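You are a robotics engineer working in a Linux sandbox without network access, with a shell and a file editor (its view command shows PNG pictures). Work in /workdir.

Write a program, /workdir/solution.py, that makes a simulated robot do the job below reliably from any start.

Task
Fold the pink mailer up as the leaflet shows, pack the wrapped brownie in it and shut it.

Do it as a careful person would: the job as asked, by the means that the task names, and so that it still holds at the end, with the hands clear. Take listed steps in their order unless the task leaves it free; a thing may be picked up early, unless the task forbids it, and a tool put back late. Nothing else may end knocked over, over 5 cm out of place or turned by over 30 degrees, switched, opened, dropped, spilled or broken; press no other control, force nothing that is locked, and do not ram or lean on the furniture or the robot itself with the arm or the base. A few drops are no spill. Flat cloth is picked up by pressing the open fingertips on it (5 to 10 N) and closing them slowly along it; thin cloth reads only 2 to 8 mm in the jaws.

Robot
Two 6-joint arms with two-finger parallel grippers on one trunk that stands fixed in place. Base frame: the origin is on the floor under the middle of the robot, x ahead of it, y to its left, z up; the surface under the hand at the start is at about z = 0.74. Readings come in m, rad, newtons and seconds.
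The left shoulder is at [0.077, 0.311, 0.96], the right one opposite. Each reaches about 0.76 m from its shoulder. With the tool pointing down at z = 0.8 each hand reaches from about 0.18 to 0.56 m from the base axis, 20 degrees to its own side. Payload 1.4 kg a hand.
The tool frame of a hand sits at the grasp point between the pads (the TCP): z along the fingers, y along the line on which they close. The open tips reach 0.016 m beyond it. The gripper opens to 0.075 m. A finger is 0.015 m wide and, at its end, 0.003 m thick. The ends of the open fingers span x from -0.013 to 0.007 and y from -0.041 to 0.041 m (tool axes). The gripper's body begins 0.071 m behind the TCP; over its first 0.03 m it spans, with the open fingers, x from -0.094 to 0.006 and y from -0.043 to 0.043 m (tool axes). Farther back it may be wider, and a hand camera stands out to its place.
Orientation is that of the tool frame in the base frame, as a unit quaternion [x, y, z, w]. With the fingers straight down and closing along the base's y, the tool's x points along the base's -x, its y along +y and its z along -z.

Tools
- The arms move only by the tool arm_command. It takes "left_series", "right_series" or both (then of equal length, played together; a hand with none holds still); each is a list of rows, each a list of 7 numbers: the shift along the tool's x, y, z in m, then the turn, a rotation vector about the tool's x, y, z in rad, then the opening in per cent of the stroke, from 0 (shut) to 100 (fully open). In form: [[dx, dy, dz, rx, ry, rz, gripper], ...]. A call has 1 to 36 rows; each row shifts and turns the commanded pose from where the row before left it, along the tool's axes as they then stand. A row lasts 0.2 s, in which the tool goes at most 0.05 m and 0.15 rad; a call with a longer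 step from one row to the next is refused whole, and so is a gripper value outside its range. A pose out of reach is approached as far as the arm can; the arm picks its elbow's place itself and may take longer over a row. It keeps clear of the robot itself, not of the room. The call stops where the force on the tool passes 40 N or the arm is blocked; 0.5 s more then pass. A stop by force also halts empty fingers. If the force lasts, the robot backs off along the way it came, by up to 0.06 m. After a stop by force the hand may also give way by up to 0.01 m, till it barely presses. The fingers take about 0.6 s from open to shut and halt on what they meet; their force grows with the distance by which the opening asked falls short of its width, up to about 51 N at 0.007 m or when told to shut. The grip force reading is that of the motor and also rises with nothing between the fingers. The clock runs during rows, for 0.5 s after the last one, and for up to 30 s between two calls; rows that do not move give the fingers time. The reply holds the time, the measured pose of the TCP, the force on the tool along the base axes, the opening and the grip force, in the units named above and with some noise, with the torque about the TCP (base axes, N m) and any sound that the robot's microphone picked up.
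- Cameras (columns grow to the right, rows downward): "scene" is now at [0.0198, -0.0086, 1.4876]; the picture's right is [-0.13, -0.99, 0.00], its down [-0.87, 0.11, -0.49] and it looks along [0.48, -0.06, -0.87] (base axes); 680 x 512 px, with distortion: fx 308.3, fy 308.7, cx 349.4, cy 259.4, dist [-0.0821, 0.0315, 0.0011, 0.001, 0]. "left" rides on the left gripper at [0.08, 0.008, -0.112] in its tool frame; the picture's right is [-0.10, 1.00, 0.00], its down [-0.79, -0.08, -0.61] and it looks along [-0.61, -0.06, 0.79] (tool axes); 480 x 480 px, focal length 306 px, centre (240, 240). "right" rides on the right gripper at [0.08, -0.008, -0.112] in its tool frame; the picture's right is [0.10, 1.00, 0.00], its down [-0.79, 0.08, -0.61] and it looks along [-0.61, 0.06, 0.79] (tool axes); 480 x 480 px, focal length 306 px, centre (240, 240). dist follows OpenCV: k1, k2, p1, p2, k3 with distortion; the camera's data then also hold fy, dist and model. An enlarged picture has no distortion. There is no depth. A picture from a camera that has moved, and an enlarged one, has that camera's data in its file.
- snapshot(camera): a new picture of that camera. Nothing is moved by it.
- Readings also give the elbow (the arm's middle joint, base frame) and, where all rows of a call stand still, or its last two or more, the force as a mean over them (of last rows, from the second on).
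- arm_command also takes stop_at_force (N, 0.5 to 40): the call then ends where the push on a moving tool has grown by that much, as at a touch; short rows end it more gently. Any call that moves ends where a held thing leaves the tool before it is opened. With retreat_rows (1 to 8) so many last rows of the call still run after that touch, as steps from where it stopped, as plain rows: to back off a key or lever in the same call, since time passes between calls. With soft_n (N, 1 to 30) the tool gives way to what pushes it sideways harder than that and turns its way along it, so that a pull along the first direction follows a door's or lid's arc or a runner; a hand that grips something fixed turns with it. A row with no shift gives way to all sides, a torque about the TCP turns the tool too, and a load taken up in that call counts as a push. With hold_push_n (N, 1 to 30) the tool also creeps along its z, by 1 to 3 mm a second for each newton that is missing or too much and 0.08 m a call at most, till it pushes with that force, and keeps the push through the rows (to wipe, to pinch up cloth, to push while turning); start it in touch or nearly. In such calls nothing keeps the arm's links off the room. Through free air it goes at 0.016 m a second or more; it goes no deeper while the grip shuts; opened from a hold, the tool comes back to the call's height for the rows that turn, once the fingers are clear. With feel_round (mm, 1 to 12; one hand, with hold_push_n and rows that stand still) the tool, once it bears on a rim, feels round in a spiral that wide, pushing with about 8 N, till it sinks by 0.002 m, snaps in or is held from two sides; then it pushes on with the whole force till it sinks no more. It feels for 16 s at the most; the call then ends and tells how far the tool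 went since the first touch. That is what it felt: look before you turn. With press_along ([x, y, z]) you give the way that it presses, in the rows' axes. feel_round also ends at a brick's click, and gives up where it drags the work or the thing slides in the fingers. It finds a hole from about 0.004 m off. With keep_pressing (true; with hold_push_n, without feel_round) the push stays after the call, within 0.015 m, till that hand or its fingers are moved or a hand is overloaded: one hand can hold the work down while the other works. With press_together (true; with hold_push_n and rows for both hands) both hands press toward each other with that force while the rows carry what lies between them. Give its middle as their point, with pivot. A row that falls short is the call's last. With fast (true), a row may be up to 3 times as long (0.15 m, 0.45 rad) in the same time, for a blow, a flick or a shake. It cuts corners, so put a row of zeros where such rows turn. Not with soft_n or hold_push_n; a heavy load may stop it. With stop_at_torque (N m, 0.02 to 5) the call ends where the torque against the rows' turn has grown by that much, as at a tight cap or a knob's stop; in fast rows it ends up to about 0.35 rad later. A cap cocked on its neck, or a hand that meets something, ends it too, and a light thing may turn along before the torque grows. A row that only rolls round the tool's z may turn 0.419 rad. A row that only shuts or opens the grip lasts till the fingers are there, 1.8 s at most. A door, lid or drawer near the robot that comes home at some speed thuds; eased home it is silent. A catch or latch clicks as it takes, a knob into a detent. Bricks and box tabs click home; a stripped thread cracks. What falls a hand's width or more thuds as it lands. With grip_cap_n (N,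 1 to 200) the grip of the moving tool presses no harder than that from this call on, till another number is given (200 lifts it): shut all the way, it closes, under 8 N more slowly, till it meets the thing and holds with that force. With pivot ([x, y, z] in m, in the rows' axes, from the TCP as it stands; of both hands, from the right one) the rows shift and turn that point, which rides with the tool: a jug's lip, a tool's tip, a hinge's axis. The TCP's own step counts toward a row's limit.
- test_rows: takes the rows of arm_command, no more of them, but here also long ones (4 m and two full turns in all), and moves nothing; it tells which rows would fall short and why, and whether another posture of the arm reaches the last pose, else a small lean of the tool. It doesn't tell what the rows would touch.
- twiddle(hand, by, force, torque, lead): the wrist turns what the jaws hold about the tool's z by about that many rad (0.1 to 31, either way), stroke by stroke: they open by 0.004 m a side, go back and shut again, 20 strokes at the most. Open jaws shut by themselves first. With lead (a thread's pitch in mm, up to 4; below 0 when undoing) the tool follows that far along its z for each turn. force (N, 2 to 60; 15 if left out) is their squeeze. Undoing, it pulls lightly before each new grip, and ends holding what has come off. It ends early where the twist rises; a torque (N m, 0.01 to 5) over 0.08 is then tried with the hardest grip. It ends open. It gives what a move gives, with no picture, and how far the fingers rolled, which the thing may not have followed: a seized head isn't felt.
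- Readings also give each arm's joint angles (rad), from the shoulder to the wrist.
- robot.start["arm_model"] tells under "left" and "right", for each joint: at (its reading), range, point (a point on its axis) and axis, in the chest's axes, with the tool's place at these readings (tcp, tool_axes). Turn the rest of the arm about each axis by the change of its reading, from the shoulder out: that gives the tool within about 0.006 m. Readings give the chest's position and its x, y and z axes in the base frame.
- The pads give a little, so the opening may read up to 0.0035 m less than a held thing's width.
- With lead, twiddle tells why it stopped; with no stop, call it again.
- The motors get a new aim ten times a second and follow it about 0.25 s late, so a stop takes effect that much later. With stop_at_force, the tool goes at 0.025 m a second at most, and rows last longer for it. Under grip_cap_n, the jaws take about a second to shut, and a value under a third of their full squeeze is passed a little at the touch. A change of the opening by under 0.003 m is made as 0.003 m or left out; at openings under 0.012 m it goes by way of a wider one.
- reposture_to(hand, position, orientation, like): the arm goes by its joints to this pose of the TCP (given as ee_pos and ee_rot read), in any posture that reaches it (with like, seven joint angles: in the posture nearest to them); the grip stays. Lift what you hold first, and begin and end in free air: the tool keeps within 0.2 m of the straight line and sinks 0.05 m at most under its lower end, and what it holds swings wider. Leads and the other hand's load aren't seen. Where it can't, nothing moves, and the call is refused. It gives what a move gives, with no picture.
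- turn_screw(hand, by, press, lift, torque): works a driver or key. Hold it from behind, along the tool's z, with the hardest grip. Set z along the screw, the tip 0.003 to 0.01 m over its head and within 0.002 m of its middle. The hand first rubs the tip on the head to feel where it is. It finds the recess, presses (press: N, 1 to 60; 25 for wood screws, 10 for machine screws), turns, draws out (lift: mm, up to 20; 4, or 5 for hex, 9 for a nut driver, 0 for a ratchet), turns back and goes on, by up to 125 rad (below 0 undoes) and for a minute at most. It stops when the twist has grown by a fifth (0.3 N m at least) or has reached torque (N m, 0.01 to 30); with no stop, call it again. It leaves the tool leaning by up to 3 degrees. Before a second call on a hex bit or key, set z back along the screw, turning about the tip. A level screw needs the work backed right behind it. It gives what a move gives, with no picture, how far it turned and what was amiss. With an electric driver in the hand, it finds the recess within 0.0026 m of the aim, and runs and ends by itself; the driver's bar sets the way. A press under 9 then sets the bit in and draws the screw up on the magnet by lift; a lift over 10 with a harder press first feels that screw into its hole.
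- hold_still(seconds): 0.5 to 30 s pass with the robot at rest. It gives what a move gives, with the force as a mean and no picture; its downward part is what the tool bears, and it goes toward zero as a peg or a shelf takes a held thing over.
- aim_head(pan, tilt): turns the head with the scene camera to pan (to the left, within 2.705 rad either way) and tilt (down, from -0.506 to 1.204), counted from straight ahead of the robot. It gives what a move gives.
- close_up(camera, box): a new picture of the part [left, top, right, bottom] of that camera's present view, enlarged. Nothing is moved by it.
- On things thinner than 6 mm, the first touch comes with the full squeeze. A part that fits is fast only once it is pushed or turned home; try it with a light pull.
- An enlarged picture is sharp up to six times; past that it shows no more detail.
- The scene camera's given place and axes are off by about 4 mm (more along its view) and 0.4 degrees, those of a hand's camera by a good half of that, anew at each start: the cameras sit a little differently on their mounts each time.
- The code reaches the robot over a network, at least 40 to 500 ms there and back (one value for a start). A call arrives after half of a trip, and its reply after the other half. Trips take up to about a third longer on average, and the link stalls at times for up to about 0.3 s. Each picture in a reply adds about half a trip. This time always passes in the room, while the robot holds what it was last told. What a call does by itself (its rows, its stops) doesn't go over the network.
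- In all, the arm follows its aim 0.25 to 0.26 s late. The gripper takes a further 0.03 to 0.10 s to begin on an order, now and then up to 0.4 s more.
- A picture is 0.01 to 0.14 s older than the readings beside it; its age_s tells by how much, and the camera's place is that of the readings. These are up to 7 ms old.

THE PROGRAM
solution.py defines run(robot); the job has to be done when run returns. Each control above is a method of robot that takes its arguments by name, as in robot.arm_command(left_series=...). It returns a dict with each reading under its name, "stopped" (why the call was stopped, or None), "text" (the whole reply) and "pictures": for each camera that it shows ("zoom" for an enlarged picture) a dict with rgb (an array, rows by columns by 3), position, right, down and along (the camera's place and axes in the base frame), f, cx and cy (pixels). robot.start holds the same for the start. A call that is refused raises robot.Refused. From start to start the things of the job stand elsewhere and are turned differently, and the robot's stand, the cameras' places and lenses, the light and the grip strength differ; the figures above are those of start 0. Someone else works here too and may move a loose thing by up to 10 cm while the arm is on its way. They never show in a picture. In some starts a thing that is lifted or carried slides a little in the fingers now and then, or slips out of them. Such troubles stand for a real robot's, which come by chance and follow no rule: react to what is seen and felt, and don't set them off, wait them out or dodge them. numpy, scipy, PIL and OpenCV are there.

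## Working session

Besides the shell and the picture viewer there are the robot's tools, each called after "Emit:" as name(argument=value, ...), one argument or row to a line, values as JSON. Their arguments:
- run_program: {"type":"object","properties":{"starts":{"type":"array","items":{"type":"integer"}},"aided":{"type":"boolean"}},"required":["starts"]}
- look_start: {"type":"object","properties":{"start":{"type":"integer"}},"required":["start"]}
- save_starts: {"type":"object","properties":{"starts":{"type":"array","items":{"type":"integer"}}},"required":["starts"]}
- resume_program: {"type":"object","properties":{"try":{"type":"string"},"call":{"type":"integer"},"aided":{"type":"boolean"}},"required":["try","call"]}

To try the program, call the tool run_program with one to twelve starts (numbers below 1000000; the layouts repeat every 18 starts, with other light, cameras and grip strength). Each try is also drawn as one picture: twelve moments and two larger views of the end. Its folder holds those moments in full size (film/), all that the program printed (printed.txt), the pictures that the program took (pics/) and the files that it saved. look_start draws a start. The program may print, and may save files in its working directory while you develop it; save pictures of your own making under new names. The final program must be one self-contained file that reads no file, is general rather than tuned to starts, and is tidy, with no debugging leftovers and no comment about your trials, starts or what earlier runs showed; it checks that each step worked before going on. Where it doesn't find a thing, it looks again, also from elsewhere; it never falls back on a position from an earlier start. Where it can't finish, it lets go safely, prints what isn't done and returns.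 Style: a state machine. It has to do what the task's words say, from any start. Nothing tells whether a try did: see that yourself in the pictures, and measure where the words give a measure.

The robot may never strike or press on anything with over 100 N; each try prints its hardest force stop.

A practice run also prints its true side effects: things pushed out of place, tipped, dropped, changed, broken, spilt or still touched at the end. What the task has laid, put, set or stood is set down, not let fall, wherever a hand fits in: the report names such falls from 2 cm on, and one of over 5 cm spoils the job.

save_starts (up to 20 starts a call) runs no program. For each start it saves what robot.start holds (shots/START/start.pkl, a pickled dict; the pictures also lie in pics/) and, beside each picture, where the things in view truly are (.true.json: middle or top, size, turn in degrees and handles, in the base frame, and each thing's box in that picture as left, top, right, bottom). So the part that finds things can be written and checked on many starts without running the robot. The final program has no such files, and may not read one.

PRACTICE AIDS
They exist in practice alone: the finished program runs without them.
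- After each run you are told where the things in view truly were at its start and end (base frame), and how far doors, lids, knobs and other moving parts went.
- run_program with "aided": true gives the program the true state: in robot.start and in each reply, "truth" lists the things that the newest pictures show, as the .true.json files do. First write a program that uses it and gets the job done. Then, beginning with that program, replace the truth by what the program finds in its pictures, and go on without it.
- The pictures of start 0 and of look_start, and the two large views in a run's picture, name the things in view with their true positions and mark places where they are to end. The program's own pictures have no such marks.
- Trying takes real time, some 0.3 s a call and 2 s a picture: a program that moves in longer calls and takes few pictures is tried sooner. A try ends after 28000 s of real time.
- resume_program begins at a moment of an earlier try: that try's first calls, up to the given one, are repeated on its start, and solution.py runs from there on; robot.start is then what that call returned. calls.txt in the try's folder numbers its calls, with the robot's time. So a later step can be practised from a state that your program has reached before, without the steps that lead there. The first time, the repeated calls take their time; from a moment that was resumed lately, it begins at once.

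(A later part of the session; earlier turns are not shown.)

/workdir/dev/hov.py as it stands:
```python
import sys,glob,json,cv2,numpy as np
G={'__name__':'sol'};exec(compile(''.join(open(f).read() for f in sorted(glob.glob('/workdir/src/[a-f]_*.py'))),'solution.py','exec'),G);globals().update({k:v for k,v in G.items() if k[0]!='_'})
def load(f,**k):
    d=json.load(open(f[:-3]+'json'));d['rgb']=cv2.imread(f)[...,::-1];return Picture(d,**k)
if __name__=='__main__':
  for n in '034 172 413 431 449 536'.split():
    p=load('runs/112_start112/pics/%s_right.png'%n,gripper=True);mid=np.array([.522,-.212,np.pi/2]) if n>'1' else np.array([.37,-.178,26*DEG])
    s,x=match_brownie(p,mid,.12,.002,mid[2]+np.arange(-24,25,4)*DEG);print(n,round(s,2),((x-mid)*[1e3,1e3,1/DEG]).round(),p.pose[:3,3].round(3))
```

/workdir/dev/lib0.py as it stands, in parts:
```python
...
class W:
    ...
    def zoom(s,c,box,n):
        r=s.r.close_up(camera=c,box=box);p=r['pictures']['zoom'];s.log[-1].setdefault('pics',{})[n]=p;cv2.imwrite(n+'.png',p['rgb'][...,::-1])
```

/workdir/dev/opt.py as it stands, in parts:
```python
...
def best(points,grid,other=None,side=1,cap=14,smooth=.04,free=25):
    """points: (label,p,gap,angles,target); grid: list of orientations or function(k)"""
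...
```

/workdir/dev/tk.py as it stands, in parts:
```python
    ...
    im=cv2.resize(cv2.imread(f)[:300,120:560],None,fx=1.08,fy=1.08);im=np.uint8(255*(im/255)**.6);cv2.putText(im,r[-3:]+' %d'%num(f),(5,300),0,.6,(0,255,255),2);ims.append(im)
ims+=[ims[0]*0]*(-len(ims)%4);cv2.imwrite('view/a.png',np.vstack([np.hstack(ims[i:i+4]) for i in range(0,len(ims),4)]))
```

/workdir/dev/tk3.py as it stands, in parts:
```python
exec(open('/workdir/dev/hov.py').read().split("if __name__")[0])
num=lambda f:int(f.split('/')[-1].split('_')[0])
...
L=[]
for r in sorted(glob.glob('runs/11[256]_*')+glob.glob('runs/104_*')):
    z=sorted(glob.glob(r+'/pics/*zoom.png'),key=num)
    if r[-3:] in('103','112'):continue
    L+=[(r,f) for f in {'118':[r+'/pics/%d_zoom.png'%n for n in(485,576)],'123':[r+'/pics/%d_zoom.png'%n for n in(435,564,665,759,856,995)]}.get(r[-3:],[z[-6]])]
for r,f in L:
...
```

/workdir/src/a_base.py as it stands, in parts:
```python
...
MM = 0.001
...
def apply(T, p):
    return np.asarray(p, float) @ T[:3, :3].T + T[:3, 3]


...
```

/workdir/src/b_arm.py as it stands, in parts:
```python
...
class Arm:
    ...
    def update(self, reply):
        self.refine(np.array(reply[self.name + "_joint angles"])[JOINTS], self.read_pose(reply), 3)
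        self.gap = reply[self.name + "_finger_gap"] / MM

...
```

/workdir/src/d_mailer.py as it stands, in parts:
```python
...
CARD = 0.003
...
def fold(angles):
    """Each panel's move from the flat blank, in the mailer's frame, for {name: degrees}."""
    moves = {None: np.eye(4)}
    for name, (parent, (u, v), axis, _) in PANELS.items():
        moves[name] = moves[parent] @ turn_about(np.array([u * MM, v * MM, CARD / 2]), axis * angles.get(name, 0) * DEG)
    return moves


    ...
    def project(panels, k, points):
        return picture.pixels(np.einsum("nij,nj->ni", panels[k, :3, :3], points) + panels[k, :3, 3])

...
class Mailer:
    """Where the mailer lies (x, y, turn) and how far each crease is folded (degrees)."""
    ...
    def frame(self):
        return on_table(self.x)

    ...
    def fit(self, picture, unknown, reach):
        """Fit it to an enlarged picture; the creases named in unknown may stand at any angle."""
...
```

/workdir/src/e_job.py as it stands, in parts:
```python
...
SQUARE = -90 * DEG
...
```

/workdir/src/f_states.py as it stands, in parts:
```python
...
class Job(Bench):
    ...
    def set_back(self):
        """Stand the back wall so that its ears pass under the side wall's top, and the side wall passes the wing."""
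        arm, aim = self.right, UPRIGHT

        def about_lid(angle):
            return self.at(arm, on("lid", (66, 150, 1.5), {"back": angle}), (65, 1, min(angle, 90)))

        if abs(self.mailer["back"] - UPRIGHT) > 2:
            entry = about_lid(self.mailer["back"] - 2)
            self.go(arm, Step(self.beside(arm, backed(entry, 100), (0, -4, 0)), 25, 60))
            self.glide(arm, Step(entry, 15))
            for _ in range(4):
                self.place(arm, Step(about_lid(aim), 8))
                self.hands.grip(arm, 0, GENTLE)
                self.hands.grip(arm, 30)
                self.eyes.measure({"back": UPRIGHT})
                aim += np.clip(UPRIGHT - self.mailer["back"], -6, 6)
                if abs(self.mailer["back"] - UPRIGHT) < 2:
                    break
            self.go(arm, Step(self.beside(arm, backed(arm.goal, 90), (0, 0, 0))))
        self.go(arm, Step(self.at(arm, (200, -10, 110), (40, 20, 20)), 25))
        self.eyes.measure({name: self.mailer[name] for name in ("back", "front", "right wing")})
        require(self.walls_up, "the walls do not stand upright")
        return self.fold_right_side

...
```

```bash
cd /workdir && cat src/d_mailer.py
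```

```text
# -------------------------------------------------------------- the mailer
# Its frame: origin on the table under the middle of the floor, x to the right, y to the lid.

CARD = 0.003


def _panels():
    """name: (parent, point on the crease, axis that folds it up, outline), all in mm on the flat blank."""
    def whole(half):
        return half + [(-u, v) for u, v in half[::-1]]

    def flip(outline, su, sv):
        return [(su * u, sv * v) for u, v in outline][::su * sv]

    panels = {
        "floor": (None, (0, 0), X, whole([(85.2, -56.5), (88.3, -56.5), (88.3, 56.5), (85.2, 56.5)])),
        "front": ("floor", (0, -56.5), -X, whole([(3.7, -104.6), (7.4, -107.1), (10.4, -114.5), (85.2, -114.5), (85.2, -56.5)])),
        "back": ("floor", (0, 56.5), X, whole([(85.2, 56.5), (85.2, 114.5), (77.2, 114.5)])),
        "lid": ("back", (0, 114.5), X, whole([(77.2, 114.5), (77.2, 116.5), (77.2, 217.3), (77.2, 223.8), (72.2, 223.8)])),
        "tuck": ("lid", (0, 223.8), X, whole([(72.2, 223.8), (72.2, 256), (70.7, 263.6), (66.4, 270.1), (60, 274.5), (52, 276)])),
    }
    ear = [(85.2, 59.6), (134, 59.6), (137.4, 63.2), (137.4, 96.4), (112.6, 110.4), (85.2, 112.5)]
    wing = [(77.2, 116.5), (84.6, 117.6), (92, 121.2), (98.6, 126.8), (112.6, 143), (126, 163.5), (126, 200.4), (77.2, 217.3)]
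    outer = [(88.3, -56.5), (93, -57.8), (146.3, -57.8), (146.3, -53.6), (146.3, 53.6), (146.3, 57.8), (93, 57.8), (88.3, 56.5)]
    top = [(146.3, -53.6), (153, -53.4), (153, 53.4), (146.3, 53.6)]
    inner = [(153, -53.4), (209, -51.2), (209, -40), (212, -39), (212, -20), (209, -19),
             (209, 19), (212, 20), (212, 39), (209, 40), (209, 51.2), (153, 53.4)]
    for side, s in (("right", 1), ("left", -1)):
        panels[side + " front ear"] = ("front", (85.2 * s, 0), -Y * s, flip(ear, s, -1))
        panels[side + " back ear"] = ("back", (85.2 * s, 0), -Y * s, flip(ear, s, 1))
        panels[side + " wing"] = ("lid", (77 * s, 0), -Y * s, flip(wing, s, 1))
        panels[side + " outer"] = ("floor", (88.3 * s, 0), -Y * s, flip(outer, s, 1))
        panels[side + " top"] = (side + " outer", (146.3 * s, 0), -Y * s, flip(top, s, 1))
        panels[side + " inner"] = (side + " top", (153 * s, 0), -Y * s, flip(inner, s, 1))
    return panels


PANELS = _panels()
NAMES = list(PANELS)
SLOTS = [[(a, c), (a, d), (b, d), (b, c)] for a, b in ((79.4, 83.8), (-83.8, -79.4)) for c, d in ((17.8, 41.6), (-41.6, -17.8))]


def fold(angles):
    """Each panel's move from the flat blank, in the mailer's frame, for {name: degrees}."""
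    moves = {None: np.eye(4)}
    for name, (parent, (u, v), axis, _) in PANELS.items():
        moves[name] = moves[parent] @ turn_about(np.array([u * MM, v * MM, CARD / 2]), axis * angles.get(name, 0) * DEG)
    return moves


def panels_at(place, angles):
    """The moves of all panels as one array, for a mailer whose frame is at place."""
    moves = fold(angles)
    return place @ np.array([moves[name] for name in NAMES])


def outlines(place, angles):
    return [apply(T, np.c_[PANELS[name][3], np.full(len(PANELS[name][3]), 1.5)] * MM)
            for name, T in zip(NAMES, panels_at(place, angles))]


def _shapes():
    """A map of each panel at 0.25 mm (0 none, 1 near a crease, 2 near a cut), and points along its rim."""
    def draw(outline, holes, corner, size):
        mask = np.zeros(size[::-1], np.uint8)
        for corners, value in [(outline, 1)] + [(hole, 0) for hole in holes]:
            cv2.fillPoly(mask, [np.int32((np.array(corners) - corner) * 64)], value, shift=4)
        return mask

    maps, rim = [], []
    for k, (name, (*_, outline)) in enumerate(PANELS.items()):
        holes = SLOTS if name == "floor" else []
        corner = np.min(outline, 0) - 2
        size = np.int32((np.max(outline, 0) + 2 - corner) * 4)
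        joined = [n for n in NAMES if PANELS[n][0] == name or PANELS[name][0] == n]
        others = sum(draw(PANELS[n][3], [], corner, size) for n in joined)
        own = draw(outline, holes, corner, size)
        to_cut = cv2.distanceTransform(np.uint8(own + others > 0), cv2.DIST_L2, 3)
        to_rim = cv2.distanceTransform(own, cv2.DIST_L2, 3)
        maps.append((corner * MM, own * np.uint8(1 + (to_cut <= to_rim + 2))))
        for corners in map(np.array, [outline] + holes):
            for a, b in zip(corners, np.roll(corners, -1, 0)):
                count = int(np.linalg.norm(b - a) / 4)
                rim += [[k, *(a + t * (b - a)) * MM, w, *unit(b - a), 0]
                        for t in (np.arange(count) + 0.5) / max(count, 1) for w in (0, CARD)]
    rim = np.array(rim)
    return maps, rim[:, 0].astype(int), rim[:, 1:4], rim[:, 4:]


MAPS, RIM_PANEL, RIM, RIM_WAY = _shapes()


def cast(panels, rays, which=range(len(NAMES)), behind=None):
    """Depth and colour (1 face, 0.25 cut edge, 0 none) that rays meet, for panels given in the camera's axes."""
    depth, colour = (np.full(len(rays), 9.0), np.zeros(len(rays))) if behind is None else map(np.copy, behind)
    for k in which:
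        (corner, cells), T = MAPS[k], inv(panels[k]).astype(np.float32)
        eye, d = T[:3, 3], T[:3, :3] @ rays.T
        for n, w in enumerate(np.linspace(0, CARD, 3)[::-1 if eye[2] > 0 else 1]):
            t = np.float32(w - eye[2]) / (d[2] + 1e-9)
            col, row = (eye[:2, None] + t * d[:2] - corner[:, None]) * 4000 + 0.5
            near = np.nonzero((t > 0) & (t < depth) & (col >= 0) & (row >= 0) & (col < cells.shape[1]) & (row < cells.shape[0]))[0]
            kind = cells[row[near].astype(int), col[near].astype(int)]
            hit, kind = near[kind > 0], kind[kind > 0]
            depth[hit], colour[hit] = t[hit], np.where((kind == 2) & (n > 0), 0.25, 1)
    return depth, colour


def fit_edges(picture, layout, x, spread, reach, skip=()):
    """Fit x so that the card's edges fall on the picture's; layout(x) gives the panels in the camera's axes.

    Returns x, the count of edge points that were met, and the count of those in view.
    """
    start, x, prior = np.array(x, float), np.array(x, float), np.asarray(spread, float) ** -2.0

    def project(panels, k, points):
        return picture.pixels(np.einsum("nij,nj->ni", panels[k, :3, :3], points) + panels[k, :3, 3])

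    for far in reach:
        panels = layout(x)
        at = project(panels, RIM_PANEL, RIM)
        along = project(panels, RIM_PANEL, RIM + 1e-4 * RIM_WAY) - at
        across = along[:, ::-1] * [1, -1] / (np.linalg.norm(along, axis=1)[:, None] + 1e-12)
        fall = cast(panels, picture.rays(at - 1.2 * across))[1] - cast(panels, picture.rays(at + 1.2 * across))[1]
        inside = ((at > 4) & (at < np.array(picture.card.shape[::-1]) - 5)).all(1)
        use = np.nonzero((np.abs(fall) > 0.5) & inside & ~np.isin(RIM_PANEL, skip))[0]
        if len(use) < 20:
            return x, 0, len(use)
        at, out = at[use], across[use] * np.sign(fall[use])[:, None]
        t = np.arange(-far - 2, far + 2.1, 0.5)
        line = (at[:, None] + t[:, None] * out[:, None]).astype(np.float32)
        profile = cv2.remap(picture.card if far > 5 else picture.rosy, line, None, cv2.INTER_LINEAR, borderMode=cv2.BORDER_REPLICATE)
        if far <= 5:
            profile /= profile.max(1, keepdims=True).clip(10)
        free = cv2.remap(picture.free, line, None, cv2.INTER_NEAREST)[:, 2:-2]
        drop = (profile[:, :-4] - profile[:, 4:]) * free
        k = np.clip((drop * np.exp(-0.5 * (t[2:-2] / far) ** 2)).argmax(1), 1, drop.shape[1] - 2)
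        a, b, c = (drop[np.arange(len(use)), k + j] for j in (-1, 0, 1))
        offset = t[k + 2] + 0.5 * np.clip(0.5 * (a - c) / np.minimum(a - 2 * b + c, -1e-6), -1, 1)
        in_view = free[:, free.shape[1] // 2] > 0
        seen = in_view & (b > 0.16)
        J = np.stack([((project(layout(x + e), RIM_PANEL[use], RIM[use]) - at) * out).sum(1) / 1e-5 for e in 1e-5 * np.eye(len(x))], 1)
        step = np.zeros(len(x))
        for n in range(8):
            w = seen / (1 + ((offset - J @ step) * (1 + 0.5 * n) / (far + 3)) ** 2) ** 2 / far
            step = np.linalg.solve((J.T * w) @ J + np.diag(prior), (J.T * w) @ offset + prior * (start - x))
        x += step
    return x, int((seen & (np.abs(offset - J @ step) < 1.6)).sum()), int(in_view.sum())


def carried(name):
    """Numbers of a panel and of all that hang on it."""
    return [NAMES.index(name)] + [k for n in NAMES if PANELS[n][0] == name for k in carried(n)]


class Mailer:
    """Where the mailer lies (x, y, turn) and how far each crease is folded (degrees)."""

    def __init__(self, x, angles=None):
        self.x = np.array(x, float)
        self.angles = {**dict.fromkeys(NAMES[1:], 0.0), **(angles or {})}
        self.met, self.wrong = 0, 1                   # shares of its edges that a picture bore out, and of its area that it did not

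    @property
    def frame(self):
        return on_table(self.x)

    @property
    def corners(self):
        return np.concatenate(outlines(self.frame, self.angles))

    def __getitem__(self, name):
        return self.angles[name]

    def search(self, picture, turns):
        """Find it anywhere on the table, at one of these turns."""
        plan = Plan(picture, (0.42, 0.05), 0.75, 0.005)
        card, best = plan.show(picture.card), (-1, None)
        for turn in turns:
            inside = plan.paint(outlines(on_table([*self.x[:2], turn]), self.angles))
            value, shift = plan.match(card, inside, cv2.dilate(inside, np.ones((9, 9))))
            if value > best[0]:
                best = value, np.r_[self.x[:2] + shift, turn]
        self.x = best[1]

    def fit(self, picture, unknown, reach):
        """Fit it to an enlarged picture; the creases named in unknown may stand at any angle."""
        camera = inv(picture.pose)
        rows, cols = np.nonzero(picture.free[::3, ::3])
        rays, card = picture.rays(np.c_[cols, rows] * 3.0), picture.card[rows * 3, cols * 3]

        def refine(names, reach, skip=()):
            def layout(x):
                return panels_at(camera @ on_table(x), {**self.angles, **dict(zip(names, x[3:]))})

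            x, met, in_view = fit_edges(picture, layout, np.r_[self.x, [self[n] for n in names]],
                                        [0.02, 0.02, 0.1] + [3] * len(names), reach, skip)
            self.x, self.met = x[:3], met / max(in_view, 60)
            self.angles.update(zip(names, x[3:]))

        unsure = [k for name in unknown for k in carried(name)]
        refine([], reach, unsure)
        for name in unknown:
            moving = carried(name)
            still = cast(panels_at(camera @ self.frame, self.angles), rays, set(range(len(NAMES))) - set(moving))
            tries = np.arange(-30 if name.endswith(("ear", "tuck")) else -6 if "wing" in name else 0, 121, 2.5 if len(moving) < 4 else 1.5)
            if name == "back":                        # lying and standing, it looks much the same from above
                tries = tries[np.abs(tries - self[name]) < 45]
            wrong = [((cast(panels_at(camera @ self.frame, {**self.angles, name: t}), rays, moving, still)[1] - card) ** 2).sum()
                     for t in tries]
            self.angles[name] = float(tries[np.argmin(wrong + 0.2 * np.abs(tries - self[name]))])
        refine([n for n in self.angles if n in unknown or abs(self[n]) > 0.5 or n == "lid"], (8, 5, 3, 3))
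        colour = cast(panels_at(camera @ self.frame, self.angles), rays)[1]
        self.wrong = (np.abs(colour - card) > 0.8).sum() / max((colour == 1).sum(), 1)

    def locate_camera(self, picture, shift, turn, reach):
        """The pose from which a picture of the flat blank was truly taken, or None."""
        def camera(x):
            return pose(picture.pose[:3, 3] + x[:3], rot(x[3:]) @ picture.pose[:3, :3])

        panels = panels_at(self.frame, self.angles)
        x, met, in_view = fit_edges(picture, lambda x: inv(camera(x)) @ panels, np.zeros(6), [shift] * 3 + [turn] * 3, reach)
        return camera(x) if met > max(60, 0.6 * in_view) else None


# --------------------------------------------------- the brownie, the table

BROWNIE = np.array([0.105, 0.052, 0.028])
BAND = 0.042


def block(place, length, width, height):
    """Corners of a block that stands at place."""
    return apply(place, list(itertools.product((-length / 2, length / 2), (-width / 2, width / 2), (0, height))))


def match_brownie(picture, middle, half, scale, turns):
    """Score and place (x, y, turn) of the best match, near middle, for two dark brown ends about a pale band."""
    length, width, height = BROWNIE
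    plan = Plan(picture, middle, half, scale, TABLE_Z + height)
    image, best = plan.show(np.clip(picture.level, -0.7, 0.6) - 0.3 * picture.brown), (-1, None)
    for turn in turns:
        place = on_table([*middle[:2], turn])
        body = plan.paint([block(place, *BROWNIE)])
        top, band = (plan.paint([block(place @ pose(Z * height), n, width, 0)]) for n in (length, BAND))
        mask = cv2.dilate(body, np.ones((2 * int(0.008 / scale) + 1,) * 2)) - body * (1 - top)
        value, shift = plan.match(image, 1.5 * band - top, mask)
        if value > best[0]:
            best = value, np.r_[middle[:2] + shift, turn]
    return best


class Table:
    """How far each spot of the table is from its edges and from the other things on it."""

    def __init__(self, picture, shapes):
        """shapes: those of the job's things, which do not count."""
        self.plan = Plan(picture, (0.45, 0), 0.6, 0.003)
        level = self.plan.show(picture.level)
        detail = cv2.GaussianBlur(level, (0, 0), 0.8) - cv2.GaussianBlur(level, (0, 0), 2)      # soft shadows have none
        own = cv2.dilate(self.plan.paint(shapes), np.ones((7, 7))) > 0
        edges = cv2.morphologyEx(np.uint8(np.abs(detail) > 0.018), cv2.MORPH_CLOSE, np.ones((3, 3))) * ~own
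        _, labels, stats, _ = cv2.connectedComponentsWithStats(edges)
        _, labels = cv2.connectedComponents(np.uint8((edges == 0) | (stats[labels, 4] < 150)), connectivity=4)
        self.clear = labels == np.bincount(labels[own]).argmax()
        self.view, self.pink = picture, np.uint8(picture.card > 0.4)
        for corners in shapes:
            hull = cv2.convexHull(np.int32(picture.project(corners)))
            cv2.polylines(cv2.fillConvexPoly(self.pink, hull, 0), [hull], True, 0, 9)
        self.pink = cv2.dilate(cv2.erode(self.pink, np.ones((3, 3))), np.ones((5, 5)))

    def other_pink(self, picture):
        """Mask of what else is pink in an enlarged picture from the same place."""
        rows, cols = np.indices(picture.card.shape)
        source = self.view.project(apply(picture.pose, picture.rays(np.c_[cols.ravel(), rows.ravel()])))
        return cv2.remap(self.pink, np.float32(source).reshape(*rows.shape, 2), None, cv2.INTER_NEAREST)

    def room(self, without=()):
        """A function that tells how near points come to anything, these further shapes included."""
        clear = self.clear & (self.plan.paint(without) == 0)
        distance = cv2.distanceTransform(np.uint8(clear), cv2.DIST_L2, 5) * self.plan.scale

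        def nearest(points):
            cols, rows = np.clip((points[:, :2] - self.plan.corner) / self.plan.scale + 0.5, 0, self.plan.size - 1).astype(int).T
            return distance[rows, cols].min()
        return nearest


class Eyes:
    """The scene camera, and what it has shown of the mailer, the brownie and the table."""

    def __init__(self, robot):
        self.robot = robot
        self.fix = np.eye(4)                          # from the camera's given pose to its true one
        self.mailer = Mailer((0.4, 0, 0))
        self.pan = self.view = self.zoom = self.brownie = self.table = None

    def picture(self, reply, name):
        picture = Picture(reply["pictures"][name])
        picture.pose = self.fix @ picture.pose
        return picture

    def face(self, pan=0.0):
        """Take a plain picture with the head turned so."""
        if pan != self.pan:
            self.robot.aim_head(pan=pan, tilt=1.12)
        self.pan, self.view = pan, self.picture(self.robot.snapshot(camera="scene"), "scene")

    def close_up(self, points, margin):
        """An enlarged picture of these points, with so many of the plain picture's pixels around them."""
        at, size = self.view.project(points), np.array(self.view.card.shape[::-1])
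        half = size * min(0.5, ((np.ptp(at, axis=0) / 2 + margin) / size).max())
        middle = np.clip((at.min(0) + at.max(0)) / 2, half, size - half)
        return self.picture(self.robot.close_up(camera="scene", box=np.r_[middle - half, middle + half].tolist()), "zoom")

    def fit_mailer(self, guess, unknown):
        """The mailer as an enlarged picture shows it, starting from this guess."""
        self.zoom, fits = self.close_up(guess.corners, 14), []
        if self.table:
            self.zoom.free *= 1 - self.table.other_pink(self.zoom)
        for reach in ((6,), (24, 16, 10)):
            fits.append(Mailer(guess.x, guess.angles))
            fits[-1].fit(self.zoom, unknown, reach)
            if fits[-1].met > 0.72:
                break
        return max(fits, key=lambda fit: fit.met)

    def find_mailer(self):
        """Look for the flat blank all over the table; tells whether it was found."""
        self.mailer.search(self.view, np.arange(-180, 180, 4) * DEG)
        self.mailer = self.fit_mailer(self.mailer, [])
        return self.mailer.met > 0.5 or self.mailer.met > 0.3 and self.mailer.wrong < 0.08

    def measure(self, *guesses):
        """See where the mailer is, and how the creases of the best of these guesses stand; returns how far it has moved."""
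        before, guesses = self.mailer, guesses or [{}]
        fits = [self.fit_mailer(Mailer(before.x, {**before.angles, **guess}), list(guess)) for guess in guesses]
        for turns in (np.arange(-40, 41, 4), np.arange(44, 320, 6)):
            if any(fit.met > 0.5 and fit.wrong < 0.25 for fit in fits):
                break
            self.face()
            for guess in guesses:
                moved = Mailer(before.x, {**before.angles, **guess})
                moved.search(self.view, before.x[2] + turns * DEG)
                fits.append(self.fit_mailer(moved, list(guess)))
        found = max(fits, key=lambda fit: fit.met - fit.wrong)
        require(found.met > 0.4, "the mailer cannot be made out")
        distance = np.linalg.norm((found.x - before.x) * [1, 1, 0.1])
        if distance > 0.012 and guesses[0]:           # creases are read well only from a good first guess of its place
            found = max(found, self.fit_mailer(found, list(guesses[0])), key=lambda fit: fit.met - fit.wrong)
        self.mailer = found
        return distance

    def tuck_hidden(self):
        """Whether the newest picture shows a finger in front of the tuck's edge."""
        tuck = self.mailer.frame @ fold(self.mailer.angles)["tuck"]
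        edge = self.zoom.project(apply(tuck, [(u * MM, 0.276, CARD) for u in range(-20, 21)]))
        return cv2.remap(self.zoom.card, np.float32([edge + (0, 20)]), None, cv2.INTER_LINEAR).mean() < 0.6

    def brownie_near(self, x, half=0.1):
        """Look closely for the brownie near x; tells whether it is there."""
        picture = self.close_up(block(on_table(x), *[2 * half] * 2, 0), 0)
        _, x = match_brownie(picture, x, half, 0.002, np.arange(0, 180, 6) * DEG)
        score, x = match_brownie(picture, x, 0.09, 0.001, x[2] + np.arange(-4.5, 5, 1.5) * DEG)
        if score > 0.6:
            self.brownie = x
        return score > 0.6

    def find_brownie(self):
        """Look for it all over the table; tells whether it was found."""
        for _ in range(4):
            _, x = match_brownie(self.view, np.array([0.45, -0.05]), 0.5, 0.004, np.arange(0, 180, 10) * DEG)
            if self.brownie_near(x):
                return True
            cv2.circle(self.view.level, np.int32(self.view.project(np.r_[x[:2], TABLE_Z])).tolist(), 25, 0, -1)
        return False

    def true_up(self):
        """Correct the camera's distance and tilt by the flat blank, whose size is known."""
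        self.mailer = self.fit_mailer(self.mailer, [])
        true = self.mailer.locate_camera(self.zoom, 0.005, 0.005, (8, 5, 3, 3))
        if true is not None:
            self.fix = true @ inv(self.zoom.pose) @ self.fix

    def map_table(self):
        self.face()
        self.table = Table(self.view, outlines(self.mailer.frame, self.mailer.angles) + [block(on_table(self.brownie), *BROWNIE)])
```

```bash
cd /workdir && cat dev/dry.py && cat dev/mk.sh && ls dev && cat dev/hook*.py 2>/dev/null | head -150
```

```text
"""offline dry run of src on saved starts: IK, joint margins, plate, hand-hand clearance.  dry.py start... [-v] [-f]"""
import sys,glob,pickle,os,traceback
exec(open('/workdir/dev/chk.py').read().split("if __name__")[0].replace('def on(','def on_(').replace('def lean(','def lean_(').replace('*lean(','*lean_('))
G={'__name__':'sol'};exec(compile(''.join(open(f).read() for f in sorted(glob.glob('/workdir/src/[a-f]_*.py'))),'solution.py','exec'),G)
FAST='-f' in sys.argv;VERB='-v' in sys.argv;CARD_=12 if '-c' in sys.argv else 0
def body(a,q,g):
    P=apply(a.tip_at(q,0),cloud(g)[::3]*MM)*1000;_,ax,pt=a.chain.forward(q);pt=pt*1000;c=[]
    for t in np.linspace(0,1,8):c.append([*(pt[2]+(pt[3]-pt[2])*t),35])
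    for t in(0,18,34):c.append([*(pt[4]-a.side*ax[4]*t),33])
    c.append([*((pt[3]+pt[4])/2),35]);return np.r_[np.c_[P,np.zeros(len(P))],c]
def where():return '/'.join('%s:%d'%(f.name,f.lineno) for f in traceback.extract_stack()[:-2] if f.name not in('run','advance','go','glide','place','move','<module>') and 'solution' in f.filename)[-50:]
N=[0,0];ROWS=[];J=[None]
def move(H,paths):
    N[0]+=1;tr={};AIM={}
    for a,steps in paths.items():
        ma=a.motor_aim;L=[];a.motor_aim=lambda q,w,f:(L.append(q),ma(q,w,f))[1]
        try:rows=a.plan(steps)
        finally:del a.motor_aim
        AIM[a]=[T for T,_ in rows];tr[a]=[(q,g) for q,(_,g) in zip(L,rows)];a.q=a.planned;a.gap=a.grip if a.grip>3 and a.grip!=38 else a.gap
    n=max(map(len,tr.values()));N[1]+=n;hh=pl=tb=999;jm=(9,0);cc={}
    for k in range(n):ROWS.append((where(),*[AIM[a][min(k,len(AIM[a])-1)] if a in AIM else a.aim for a in H.both]))
    for a in AIM:a.aim=AIM[a][-1]
    if FAST:return
    for k in list(range(0,n,2))+[n-1]:
        S=[tr[a][min(k,len(tr[a])-1)] if a in tr else (a.q,a.grip) for a in H.both];A,B=[body(a,*x) for a,x in zip(H.both,S)]
        hh=min(hh,cKDTree(A[:-12,:3]).query(B[:-12,:3],distance_upper_bound=40)[0].min(),*[(np.linalg.norm(P[-12:,None,:3]-Q[None,:,:3],axis=2)-P[-12:,None,3]-Q[None,:,3]).min() for P,Q in((A,B),(B,A))])
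        for W in(A,B):pl=min(pl,np.hypot(np.maximum(W[:,0]-150,0),np.maximum(np.maximum(W[:,2]-900,800-W[:,2]),0))[W[:,3]==0].min());tb=min(tb,(W[:,2]-W[:,3]).min()-740)
        if CARD_:
            m=J[0].mailer
            for a,(q,g) in zip(H.both,S):
                if a not in tr:continue
                c=cloud(g);c=c[c[:,2]<-28][::2];P=apply(inv(m.frame)@a.tip_at(q,0),c*MM)*1000
                for nm,d in dist(P,m.angles,[x for x in NAMES if x!='floor']).items():
                    i=d.argmin();key=a.name[0].upper()+':'+nm
                    if d[i]<cc.get(key,(CARD_,))[0]:cc[key]=(d[i],'%d/%d'%(k,n),c[i].round().astype(int).tolist())
        for a,(q,g) in zip(H.both,S):
            m=np.minimum(q-a.chain.low,a.chain.high-q);jm=min(jm,(m.min(),a.name[0]+str(m.argmin()+1)))
    w=('hand%.0f '%hh if hh<25 else '')+('plate%.0f '%pl if pl<15 else '')+('table%.0f '%tb if tb<-6 else '')+('J%s:%.2f'%jm[::-1] if jm[0]<.08 else '')
    w+=' '.join('%s %.0f@%s%s'%(k,*v) for k,v in cc.items())
    if w:print('  ',where(),w)
def grip(H,a,op,force=200):
    a.squeeze=50;a.grip=op;w=where();a.gap=op
    if op==38:a.gap=52
    if op==0:a.gap=44 if force==7 else 9.5 if 'lock' in w else 6.5 if 'squeeze' in w else 2.6
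    if 'lock' in w:H.clicks+=1
def measure(E,expected=None,*o):
    E.mailer.angles.update(expected or {})
    if 'fold_ear' in where():E.mailer.angles['back']=float(os.environ.get('BK',73))
    if 'scoop' in where() and 'left wing' in (expected or {}):E.mailer.angles['left wing']=float(os.environ.get('LW',22))
    return 0
class R:
    Refused=KeyError
def near(E,x,half=0):E.brownie=np.array(x);return True
G['Hands'].move=move;G['Hands'].grip=grip;G['Hands'].place=G['Hands'].glide;G['Hands'].anchor=lambda *a:None;G['Arm'].learn=lambda s:None
E=G['Eyes'];E.fit_mailer=lambda E,g,u:setattr(g,'met',-1) or g;E.measure=measure;E.find_brownie=lambda E:True;E.brownie_near=near;E.face=lambda E,p=0:None;G['log']=lambda *a:None;G['Bench'].hand_picture=lambda *a:None;G['match_brownie']=lambda p,x,*a:(1,x)
def cal(J,arms,views):
    for a in arms:a.known=len(views)
    return True
G['Bench'].calibrate=cal;G['Mailer'].fit=lambda s,*a:setattr(s,'wrong',-s['lid'])
if 'WP' in os.environ:G['WORK_PLACE'][:]=np.array(eval(os.environ['WP']))*[MM,MM,DEG]
for s in [int(a) for a in sys.argv[1:] if a[0]!='-']:
    r=R();r.start=pickle.load(open('/workdir/shots/%d/start.pkl'%s,'rb'));N[:]=0,0
    T=json.load(open('/workdir/shots/%d/pics/000_scene.true.json'%s));T={t['name']:t for t in (T if isinstance(T,list) else T['things'])}
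    j=J[0]=G['Job'](r);j.park(*j.hands.both);e=j.eyes;e.view=G['Picture'](r.start['pictures']['scene']);m,b=T['pink mailer'],T['wrapped brownie']
    e.mailer.x=np.r_[m['centre'][:2],m['yaw']*DEG];e.brownie=np.r_[b['centre'][:2],b['yaw']*DEG];e.map_table()
    if not FAST or True:e.table.clear|=cv2.dilate(e.table.plan.show(1-e.view.free),np.ones((15,15)))>0
    print('start',s,m['centre'],m['yaw'],b['centre'],b['yaw']);j.state=j.clear_brownie
    try:
        while j.state:
            if j.state.__name__==os.environ.get('AT'):e.mailer.x=e.mailer.x+np.array(eval(os.environ['OFF']))*[MM,MM,DEG]
            if j.state.__name__=='lift_wing' and 'FX' in os.environ:e.mailer.x=np.array(eval(os.environ['FX']))*[MM,MM,DEG];ROWS.clear()
            if j.state.__name__==os.environ.get('END'):break
            n=j.state.__name__;j.state=j.state()
            if VERB or n in('clear_brownie','square_up'):print('  ',n,N,e.mailer.x*[1e3,1e3,1/DEG],e.brownie*[1e3,1e3,1/DEG])
    except G['Trouble'] as t:print('  TROUBLE',t,[(f.name,f.lineno) for f in traceback.extract_tb(sys.exc_info()[2]) if 'solution' in f.filename])
if 'OUT' in os.environ:pickle.dump(ROWS,open(os.environ['OUT'],'wb'))
#!/bin/bash
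# mk.sh 'python settings'  -> dev build ; mk.sh final -> plain build
cd /workdir
if [ "$1" = final ]; then cat src/[a-f]_*.py > solution.py; else (cat src/[a-f]_*.py dev/hook.py; echo "$1") > solution.py; fi
python3 -m py_compile solution.py
__pycache__
brw.py
cal0.pkl
cal0.py
cal1.py
calr.py
calr2.py
calr3.py
chk.py
dry.py
ed.py
ends.py
expo.py
expo2.py
film.py
fr.py
geo.py
hook.py
hov.py
hov2.py
ident.py
ident2.py
kin.py
lg.sh
lib.py
lib0.py
marg.py
mk.sh
mont.py
openr.py
opt.py
probe.py
probe2.py
sheet.py
show.py
side.py
sm.py
t.py
t2.py
t3.py
tips.py
tk.py
tk2.py
tk3.py
v.py
vis0.py
x.py
xl.py


# ---- dev hooks
import pickle,glob,os,time,sys,traceback
np.set_printoptions(precision=1,suppress=True,linewidth=220)
SHORT={'pink mailer':'box','wrapped brownie':'brownie'}
KNOWN={'t','chest position','chest axes','head pan, tilt'}
ab=lambda n:''.join(w[0] for w in n.split()).upper() if ' ' in n else n
LOGF=open('log.txt','a')
def log(*a):print(*a,file=LOGF,flush=True)
class Spy:
    def __init__(s,robot): s.r=robot;s.start=robot.start;s.Refused=robot.Refused;s.n=0;s.truth={};s.said={};s.t=robot.start.get('t',0);s.eat(robot.start)
    def eat(s,r):
        for t in r.get('truth',[]):
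            n=t['name'];n=SHORT.get(n,n.replace('pink mailer ','').replace(' wall','').replace('lid wing','wing').replace(' flap',''));s.truth[n]=dict(t,n=s.n)
        s.t=r.get('t',s.t);s.last=r
    def __getattr__(s,k):
        f=getattr(s.r,k)
        def g(**kw):
            s.n+=1;r=f(**kw);s.eat(r)
            snd=[l[:230] for l in r['text'].split('\n') if l.split(':')[0] not in KNOWN and not l.startswith(('stops so far','left_','right_','right joints','left joints'))] if k=='arm_command' else []
            if snd:log('   >>',s.n,snd)
            return r
        return g
    def ang(s):
        o=''
        for k in('box','brownie'):
            b=s.truth.get(k)
            if b:
                v=np.r_[np.array(b['centre'])*1000,b['yaw'],b['tilt']]
                if np.abs(v-s.said.get(k,0)).max()>1.5:s.said[k]=v;o+='%s(%.0f,%.0f,%.0f,%.0f,%.0f) '%(k,*v)
        return o+' '.join('%s=%.0f%s'%(ab(n),s.truth[n]['now'],'' if s.truth[n]['n']==s.n else '?') for n in NAMES if n in s.truth and 'now' in s.truth[n] and abs(s.truth[n]['now']-s.said.get(n,0))>=2 and not s.said.update({n:s.truth[n]['now']}))
JOB=[None]
def where():
    return '/'.join('%s:%d'%(f.name,f.lineno) for f in traceback.extract_stack()[:-2] if f.name not in('run','advance','go','glide','place','move','<module>','g','w','<lambda>') and 'solution' in f.filename)[-44:]
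def _wrap(cls,name,after):
    f=getattr(cls,name)
    def w(s,*a,**k):
        try:r=f(s,*a,**k)
        except Trouble:after(s,None,*a,**k);raise
        after(s,r,*a,**k);return r
    setattr(cls,name,w)
def _hands(H,arms):
    J=JOB[0];B=inv(J.mailer.frame);f=lambda v:'(%.0f,%.0f,%.0f)'%tuple(v*1000)
    log(H.robot.n,where(),*['%s%s m%s g%.0f%s'%(a.name[0].upper(),f(apply(B,a.tip[:3,3])),f(B[:3,:3]@(a.tip[:3,3]-a.goal[:3,3])),a.gap,':%.0f'%H.reply[a.name+'_finger_force'] if a.gap>1.2 and H.reply[a.name+'_finger_force']>2 else '')+(' F%.1f/%.0f'%(np.linalg.norm(a.push),np.linalg.norm(H.reply[a.name+'_force'])) if a.push.any() else '')+(' short%s way%s'%(np.round((a.planned-a.q)*a.way*1000).astype(int),a.way.astype(int)) if JOINTLOG and hasattr(a,'planned') else '') for a in arms],H.robot.ang())
_wrap(Hands,'move',lambda H,r,paths:_hands(H,paths))
_wrap(Hands,'grip',lambda H,r,arm,*a:_hands(H,[arm]))
def _fit(E,m,guess,unknown):
    if m is None:return
    T=E.robot.truth;b=T.get('box');p=E.zoom
    e='' if not b else 'err%s '%((m.x-[*b['centre'][:2],b['yaw']*DEG])*[1000,1000,1/DEG])
    log(E.robot.n,'SEE',where()[-30:],m.x*[1000,1000,1/DEG],e+'met%.2f wr%.2f'%(m.met,m.wrong),' '.join('%s%.0f'%(ab(n),m[n])+('/%.0f'%T[n]['now'] if n in T else '') for n in NAMES[1:] if n in unknown or n in T and T[n]['n']==E.robot.n and abs(T[n]['now']-m[n])>6))
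    im=p.rgb[...,::-1].copy()
    for o in outlines(m.frame,m.angles):cv2.polylines(im,[np.int32(p.project(o)*16)],True,(0,255,0),1,cv2.LINE_AA,4)
    cv2.putText(im,'%d %s'%(E.robot.n,JOB[0].state.__name__),(5,25),0,.8,(0,255,255),2);cv2.imwrite('s%04d.jpg'%E.robot.n,im)
_wrap(Eyes,'fit_mailer',_fit)
def _br(E,r,*a):
    b=E.robot.truth.get('brownie');log(E.robot.n,'BROWNIE',r,r and E.brownie*[1000,1000,1/DEG],b and (b['centre'],b['yaw'],b['tilt']))
_wrap(Eyes,'brownie_near',_br)
_wrap(Bench,'calibrate',lambda J,r,arms,views:log('CAL',r,[(a.known,(inv(a.tip_from_camera)@inv(a.mount)@pose(TIP))[:3,3]*-1000,a.terms[:3]*1000,a.terms[6:12]*1000) for a in arms]))
def plain(o):return {k:v for k,v in o.__dict__.items() if k not in('robot','chain','hands','eyes','left','right','both','state','reply','zoom')}
def pack_(o):
    if isinstance(o,(Picture,Mailer,Table,Plan,Chain)):return ('@',type(o).__name__,{k:pack_(v) for k,v in o.__dict__.items() if not(isinstance(o,Picture) and k in('rgb','red','blue','rosy','brown','level','free')) and k!='source'})
    return {k:pack_(v) for k,v in o.items()} if isinstance(o,dict) else o
def unpack_(o):
    if isinstance(o,tuple) and len(o)==3 and isinstance(o[0],str) and o[0]=='@':x=object.__new__(globals()[o[1]]);x.__dict__.update(unpack_(o[2]));return x
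    return {k:unpack_(v) for k,v in o.items()} if isinstance(o,dict) else o
def save(J):
    spy=J.robot;r=J.hands.reply
    d=dict(n=spy.n,t=spy.t,truth=spy.truth,state=J.state.__name__,job=plain(J),eyes=plain(J.eyes),hands=plain(J.hands),arms=[dict(plain(a),chain=a.chain) for a in J.hands.both],q=r['right_joint angles']+r['left_joint angles'])
    d['arms']=[pack_(a) for a in d['arms']]
    pickle.dump(pack_(d),open('/workdir/state/%s_%d_%.1f_%d.pkl'%(d['state'],spy.n,spy.t,time.time()*1e6%1e12),'wb'))
def restore(robot):
    st=robot.start;best=None
    for f in sorted(glob.glob('/workdir/state/*.pkl'),key=os.path.getmtime):
        if abs(float(f.split('_')[-2])-st['t'])>40:continue
        d=pickle.load(open(f,'rb'));e=np.abs(np.array(d['q'])-(st['right_joint angles']+st['left_joint angles'])).max()+.002*abs(d['t']-st['t'])+100*np.abs(np.array(d['arms'][0]['chain'][2]['at'])-START_AT(st,d)).max()
        if best is None or e<=best[0]:best=(e,f,d)
    e,f,d=best;log('restored',f,'%.4f'%e);spy=Spy(robot);spy.n=d['n'];spy.truth={**d['truth']};spy.eat(st)
    def new(cls,x):o=object.__new__(cls);o.__dict__.update(unpack_(x));o.robot=spy;return o
    J=new(Job,d['job']);J.eyes=new(Eyes,d['eyes']);H=J.hands=new(Hands,d['hands']);H.both=H.left,H.right=J.left,J.right=tuple(new(Arm,a) for a in d['arms'])
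    J.__dict__.setdefault('failed',None);J.__dict__.setdefault('creased',False);J.eyes.__dict__.setdefault('pan',0)
    if J.eyes.table and not hasattr(J.eyes.table,'pink'):J.eyes.table.view=J.eyes.view;J.eyes.table.pink=np.zeros(J.eyes.view.card.shape,np.uint8)
    H.take(dict(st,text=''));J.state=getattr(J,FORCE or d['state']);return J
START_AT=lambda st,d:np.array(d['arms'][0]['chain'][2]['at'])
JOINTLOG=0;FORCE=None;STOP=None;MAXSET=2
def run(robot):
    J=JOB[0]=restore(robot) if robot.start['t']>1 else Job(Spy(robot));s0=J.setbacks;path=[]
    try:
        while J.state and J.state.__name__!=STOP:
            if path:save(J)
            path.append('%s@%d'%(J.state.__name__[:9],J.robot.n));log('==',J.state.__name__,'call',J.robot.n,'t',J.robot.t);k=J.setbacks;J.advance()
            if J.setbacks>k:log('!! SETBACK',J.robot.n)
            if J.setbacks-s0>=MAXSET:save(J);path.append('%s@%d'%(J.state.__name__[:9],J.robot.n));break
        else:
            if J.state:save(J)
    except BaseException:log(traceback.format_exc());print(traceback.format_exc()[-600:])
    print(*path,J.robot.n)
_hp=Bench.hand_picture
def hp(J,arm):
    p=_hp(J,arm)
    if 'measure_lid' in where():pickle.dump((p.__dict__,J.mailer.x,J.mailer.angles,J.robot.truth),open('side%d.pkl'%J.robot.n,'wb'))
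    return p
Bench.hand_picture=hp
_wrap(Bench,'measure_lid',lambda J,r:log(J.robot.n,'LID',J.mailer['lid'],J.mailer['tuck']))
_mb=match_brownie
def match_brownie(picture,middle,half,*a):
    r=_mb(picture,middle,half,*a)
    if half==0.12:log('HOVER',r[0],(r[1]-middle)*[1000,1000,1/DEG])
    return r
```

```bash
cd /workdir && cat > dev/tk4.py <<'EOF'
exec(open('/workdir/dev/hov.py').read().split("if __name__")[0])
num=lambda f:int(f.split('/')[-1].split('_')[0])
A={'front':89,'back':90,'left wing':172,'right wing':103,'tuck':48}
for s in('left','right'):A.update({s+' front ear':89,s+' back ear':89,s+' outer':90,s+' top':84,s+' inner':96})
L=[]
for r in sorted(glob.glob('runs/11[256]_*')+glob.glob('runs/104_*')):
    z=sorted(glob.glob(r+'/pics/*zoom.png'),key=num)
    if r[-3:] in('103','112'):continue
    L+=[(r,f) for f in {'118':[r+'/pics/%d_zoom.png'%n for n in(485,576)],'123':[r+'/pics/%d_zoom.png'%n for n in(435,564,665,759,856,995)]}.get(r[-3:],[z[-6]])]
ims=[];D=[]
for r,f in L:
    p=load(f);best=None
    for dx in(0,.012):
        m=Mailer([.39+dx,0,SQUARE],A);m.fit(p,['tuck'],(24,16,10))
        if best is None or m.met>best.met:best=m
    m=best;D.append((r[-3:],num(f),p,m))
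    lid=m.frame@fold(m.angles)['lid'];cr=p.project(apply(lid,[(u*MM,.2238,CARD) for u in range(-20,21)]))
    im=p.rgb[...,::-1].copy()
    for q in cr:cv2.circle(im,np.int32(q).tolist(),1,(0,255,0),-1)
    c=np.int32(cr.mean(0));im=cv2.copyMakeBorder(im,200,200,200,200,0)[c[1]+200-110:c[1]+200+130,c[0]+200-120:c[0]+200+120].copy()
    cv2.putText(im,'%s/%d t%.0f'%(r[-3:],num(f),m['tuck']),(3,15),0,.5,(0,255,255),1);ims.append(im)
    print(r[-3:],num(f),'tuck %.0f f %.0f'%(m['tuck'],p.f if hasattr(p,'f') else 0),' '.join('%.2f'%cv2.remap(p.card,np.float32([cr+(0,d)]),None,1).mean() for d in range(0,100,10)))
while len(ims)%6:ims.append(ims[0]*0)
cv2.imwrite('view/a.png',np.vstack([np.hstack(ims[i:i+6]) for i in range(0,len(ims),6)]))
EOF
OMP_NUM_THREADS=1 python3 dev/tk4.py
```

```text
Traceback (most recent call last):
  File "/workdir/dev/tk4.py", line 22, in <module>
    print(r[-3:],num(f),'tuck %.0f f %.0f'%(m['tuck'],p.f if hasattr(p,'f') else 0),' '.join('%.2f'%cv2.remap(p.card,np.float32([cr+(0,d)]),None,1).mean() for d in range(0,100,10)))
                        ~~~~~~~~~~~~~~~~~~^~~~~~~~~~~~~~~~~~~~~~~~~~~~~~~~~~~~~~~~~
TypeError: only length-1 arrays can be converted to Python scalars
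```

```bash
cd /workdir && sed -i "s/p.f if hasattr(p,'f') else 0/np.ravel(p.f)[0]/" dev/tk4.py && OMP_NUM_THREADS=1 python3 dev/tk4.py
```

```text
104 389 tuck 53 f 1497 0.40 0.68 0.97 1.00 0.22 1.00 1.00 1.00 1.00 1.00
106 404 tuck 42 f 1508 1.00 0.28 1.00 1.00 1.00 1.00 1.00 1.00 1.00 1.00
108 396 tuck 34 f 1556 1.00 0.68 1.00 1.00 1.00 1.00 1.00 1.00 1.00 1.00
109 397 tuck 39 f 1518 1.00 0.22 1.00 1.00 1.00 1.00 1.00 1.00 1.00 1.00
110 441 tuck 35 f 1550 1.00 1.00 1.00 1.00 1.00 1.00 1.00 1.00 1.00 1.00
111 400 tuck 34 f 1607 0.35 0.39 0.42 0.42 0.37 0.33 0.31 0.48 0.73 0.98
121 393 tuck 40 f 1556 0.85 1.00 1.00 1.00 1.00 1.00 1.00 1.00 1.00 1.00
113 398 tuck 39 f 1463 0.78 1.00 1.00 1.00 1.00 1.00 1.00 1.00 1.00 1.00
114 398 tuck 40 f 1485 0.89 1.00 1.00 1.00 1.00 1.00 1.00 1.00 1.00 1.00
115 372 tuck 41 f 1562 0.37 0.98 0.09 1.00 1.00 1.00 1.00 1.00 1.00 1.00
116 402 tuck 41 f 1588 0.15 0.64 1.00 0.16 1.00 1.00 1.00 1.00 1.00 1.00
117 413 tuck 26 f 1548 1.00 1.00 1.00 1.00 1.00 1.00 1.00 1.00 1.00 1.00
118 485 tuck 39 f 1532 0.20 0.17 0.16 0.14 0.38 0.53 0.79 1.00 1.00 1.00
118 576 tuck -30 f 1536 0.36 0.37 0.36 0.28 0.33 0.33 0.41 0.63 0.96 1.00
119 447 tuck 34 f 1498 0.12 1.00 1.00 1.00 1.00 1.00 1.00 1.00 1.00 1.00
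120 450 tuck 47 f 1566 0.39 0.06 0.87 1.00 1.00 1.00 1.00 1.00 1.00 1.00
123 435 tuck 42 f 1480 0.39 0.24 0.42 0.49 0.42 0.54 0.66 0.89 1.00 1.00
123 564 tuck 52 f 1480 0.58 0.76 1.00 0.83 1.00 1.00 1.00 1.00 1.00 1.00
123 665 tuck 61 f 1498 0.38 0.58 0.73 0.96 1.00 0.25 1.00 1.00 1.00 1.00
123 759 tuck 58 f 1501 0.36 0.55 0.77 0.99 0.89 1.00 1.00 1.00 1.00 1.00
123 856 tuck 62 f 1503 0.33 0.43 0.63 0.83 1.00 0.76 1.00 1.00 1.00 1.00
123 995 tuck 63 f 1482 0.30 0.41 0.58 0.79 1.00 0.34 1.00 1.00 1.00 1.00
125 400 tuck 33 f 1556 1.00 0.99 0.99 1.00 1.00 1.00 1.00 1.00 1.00 1.00
130 394 tuck 33 f 1544 1.00 1.00 1.00 1.00 1.00 1.00 1.00 1.00 1.00 1.00
```

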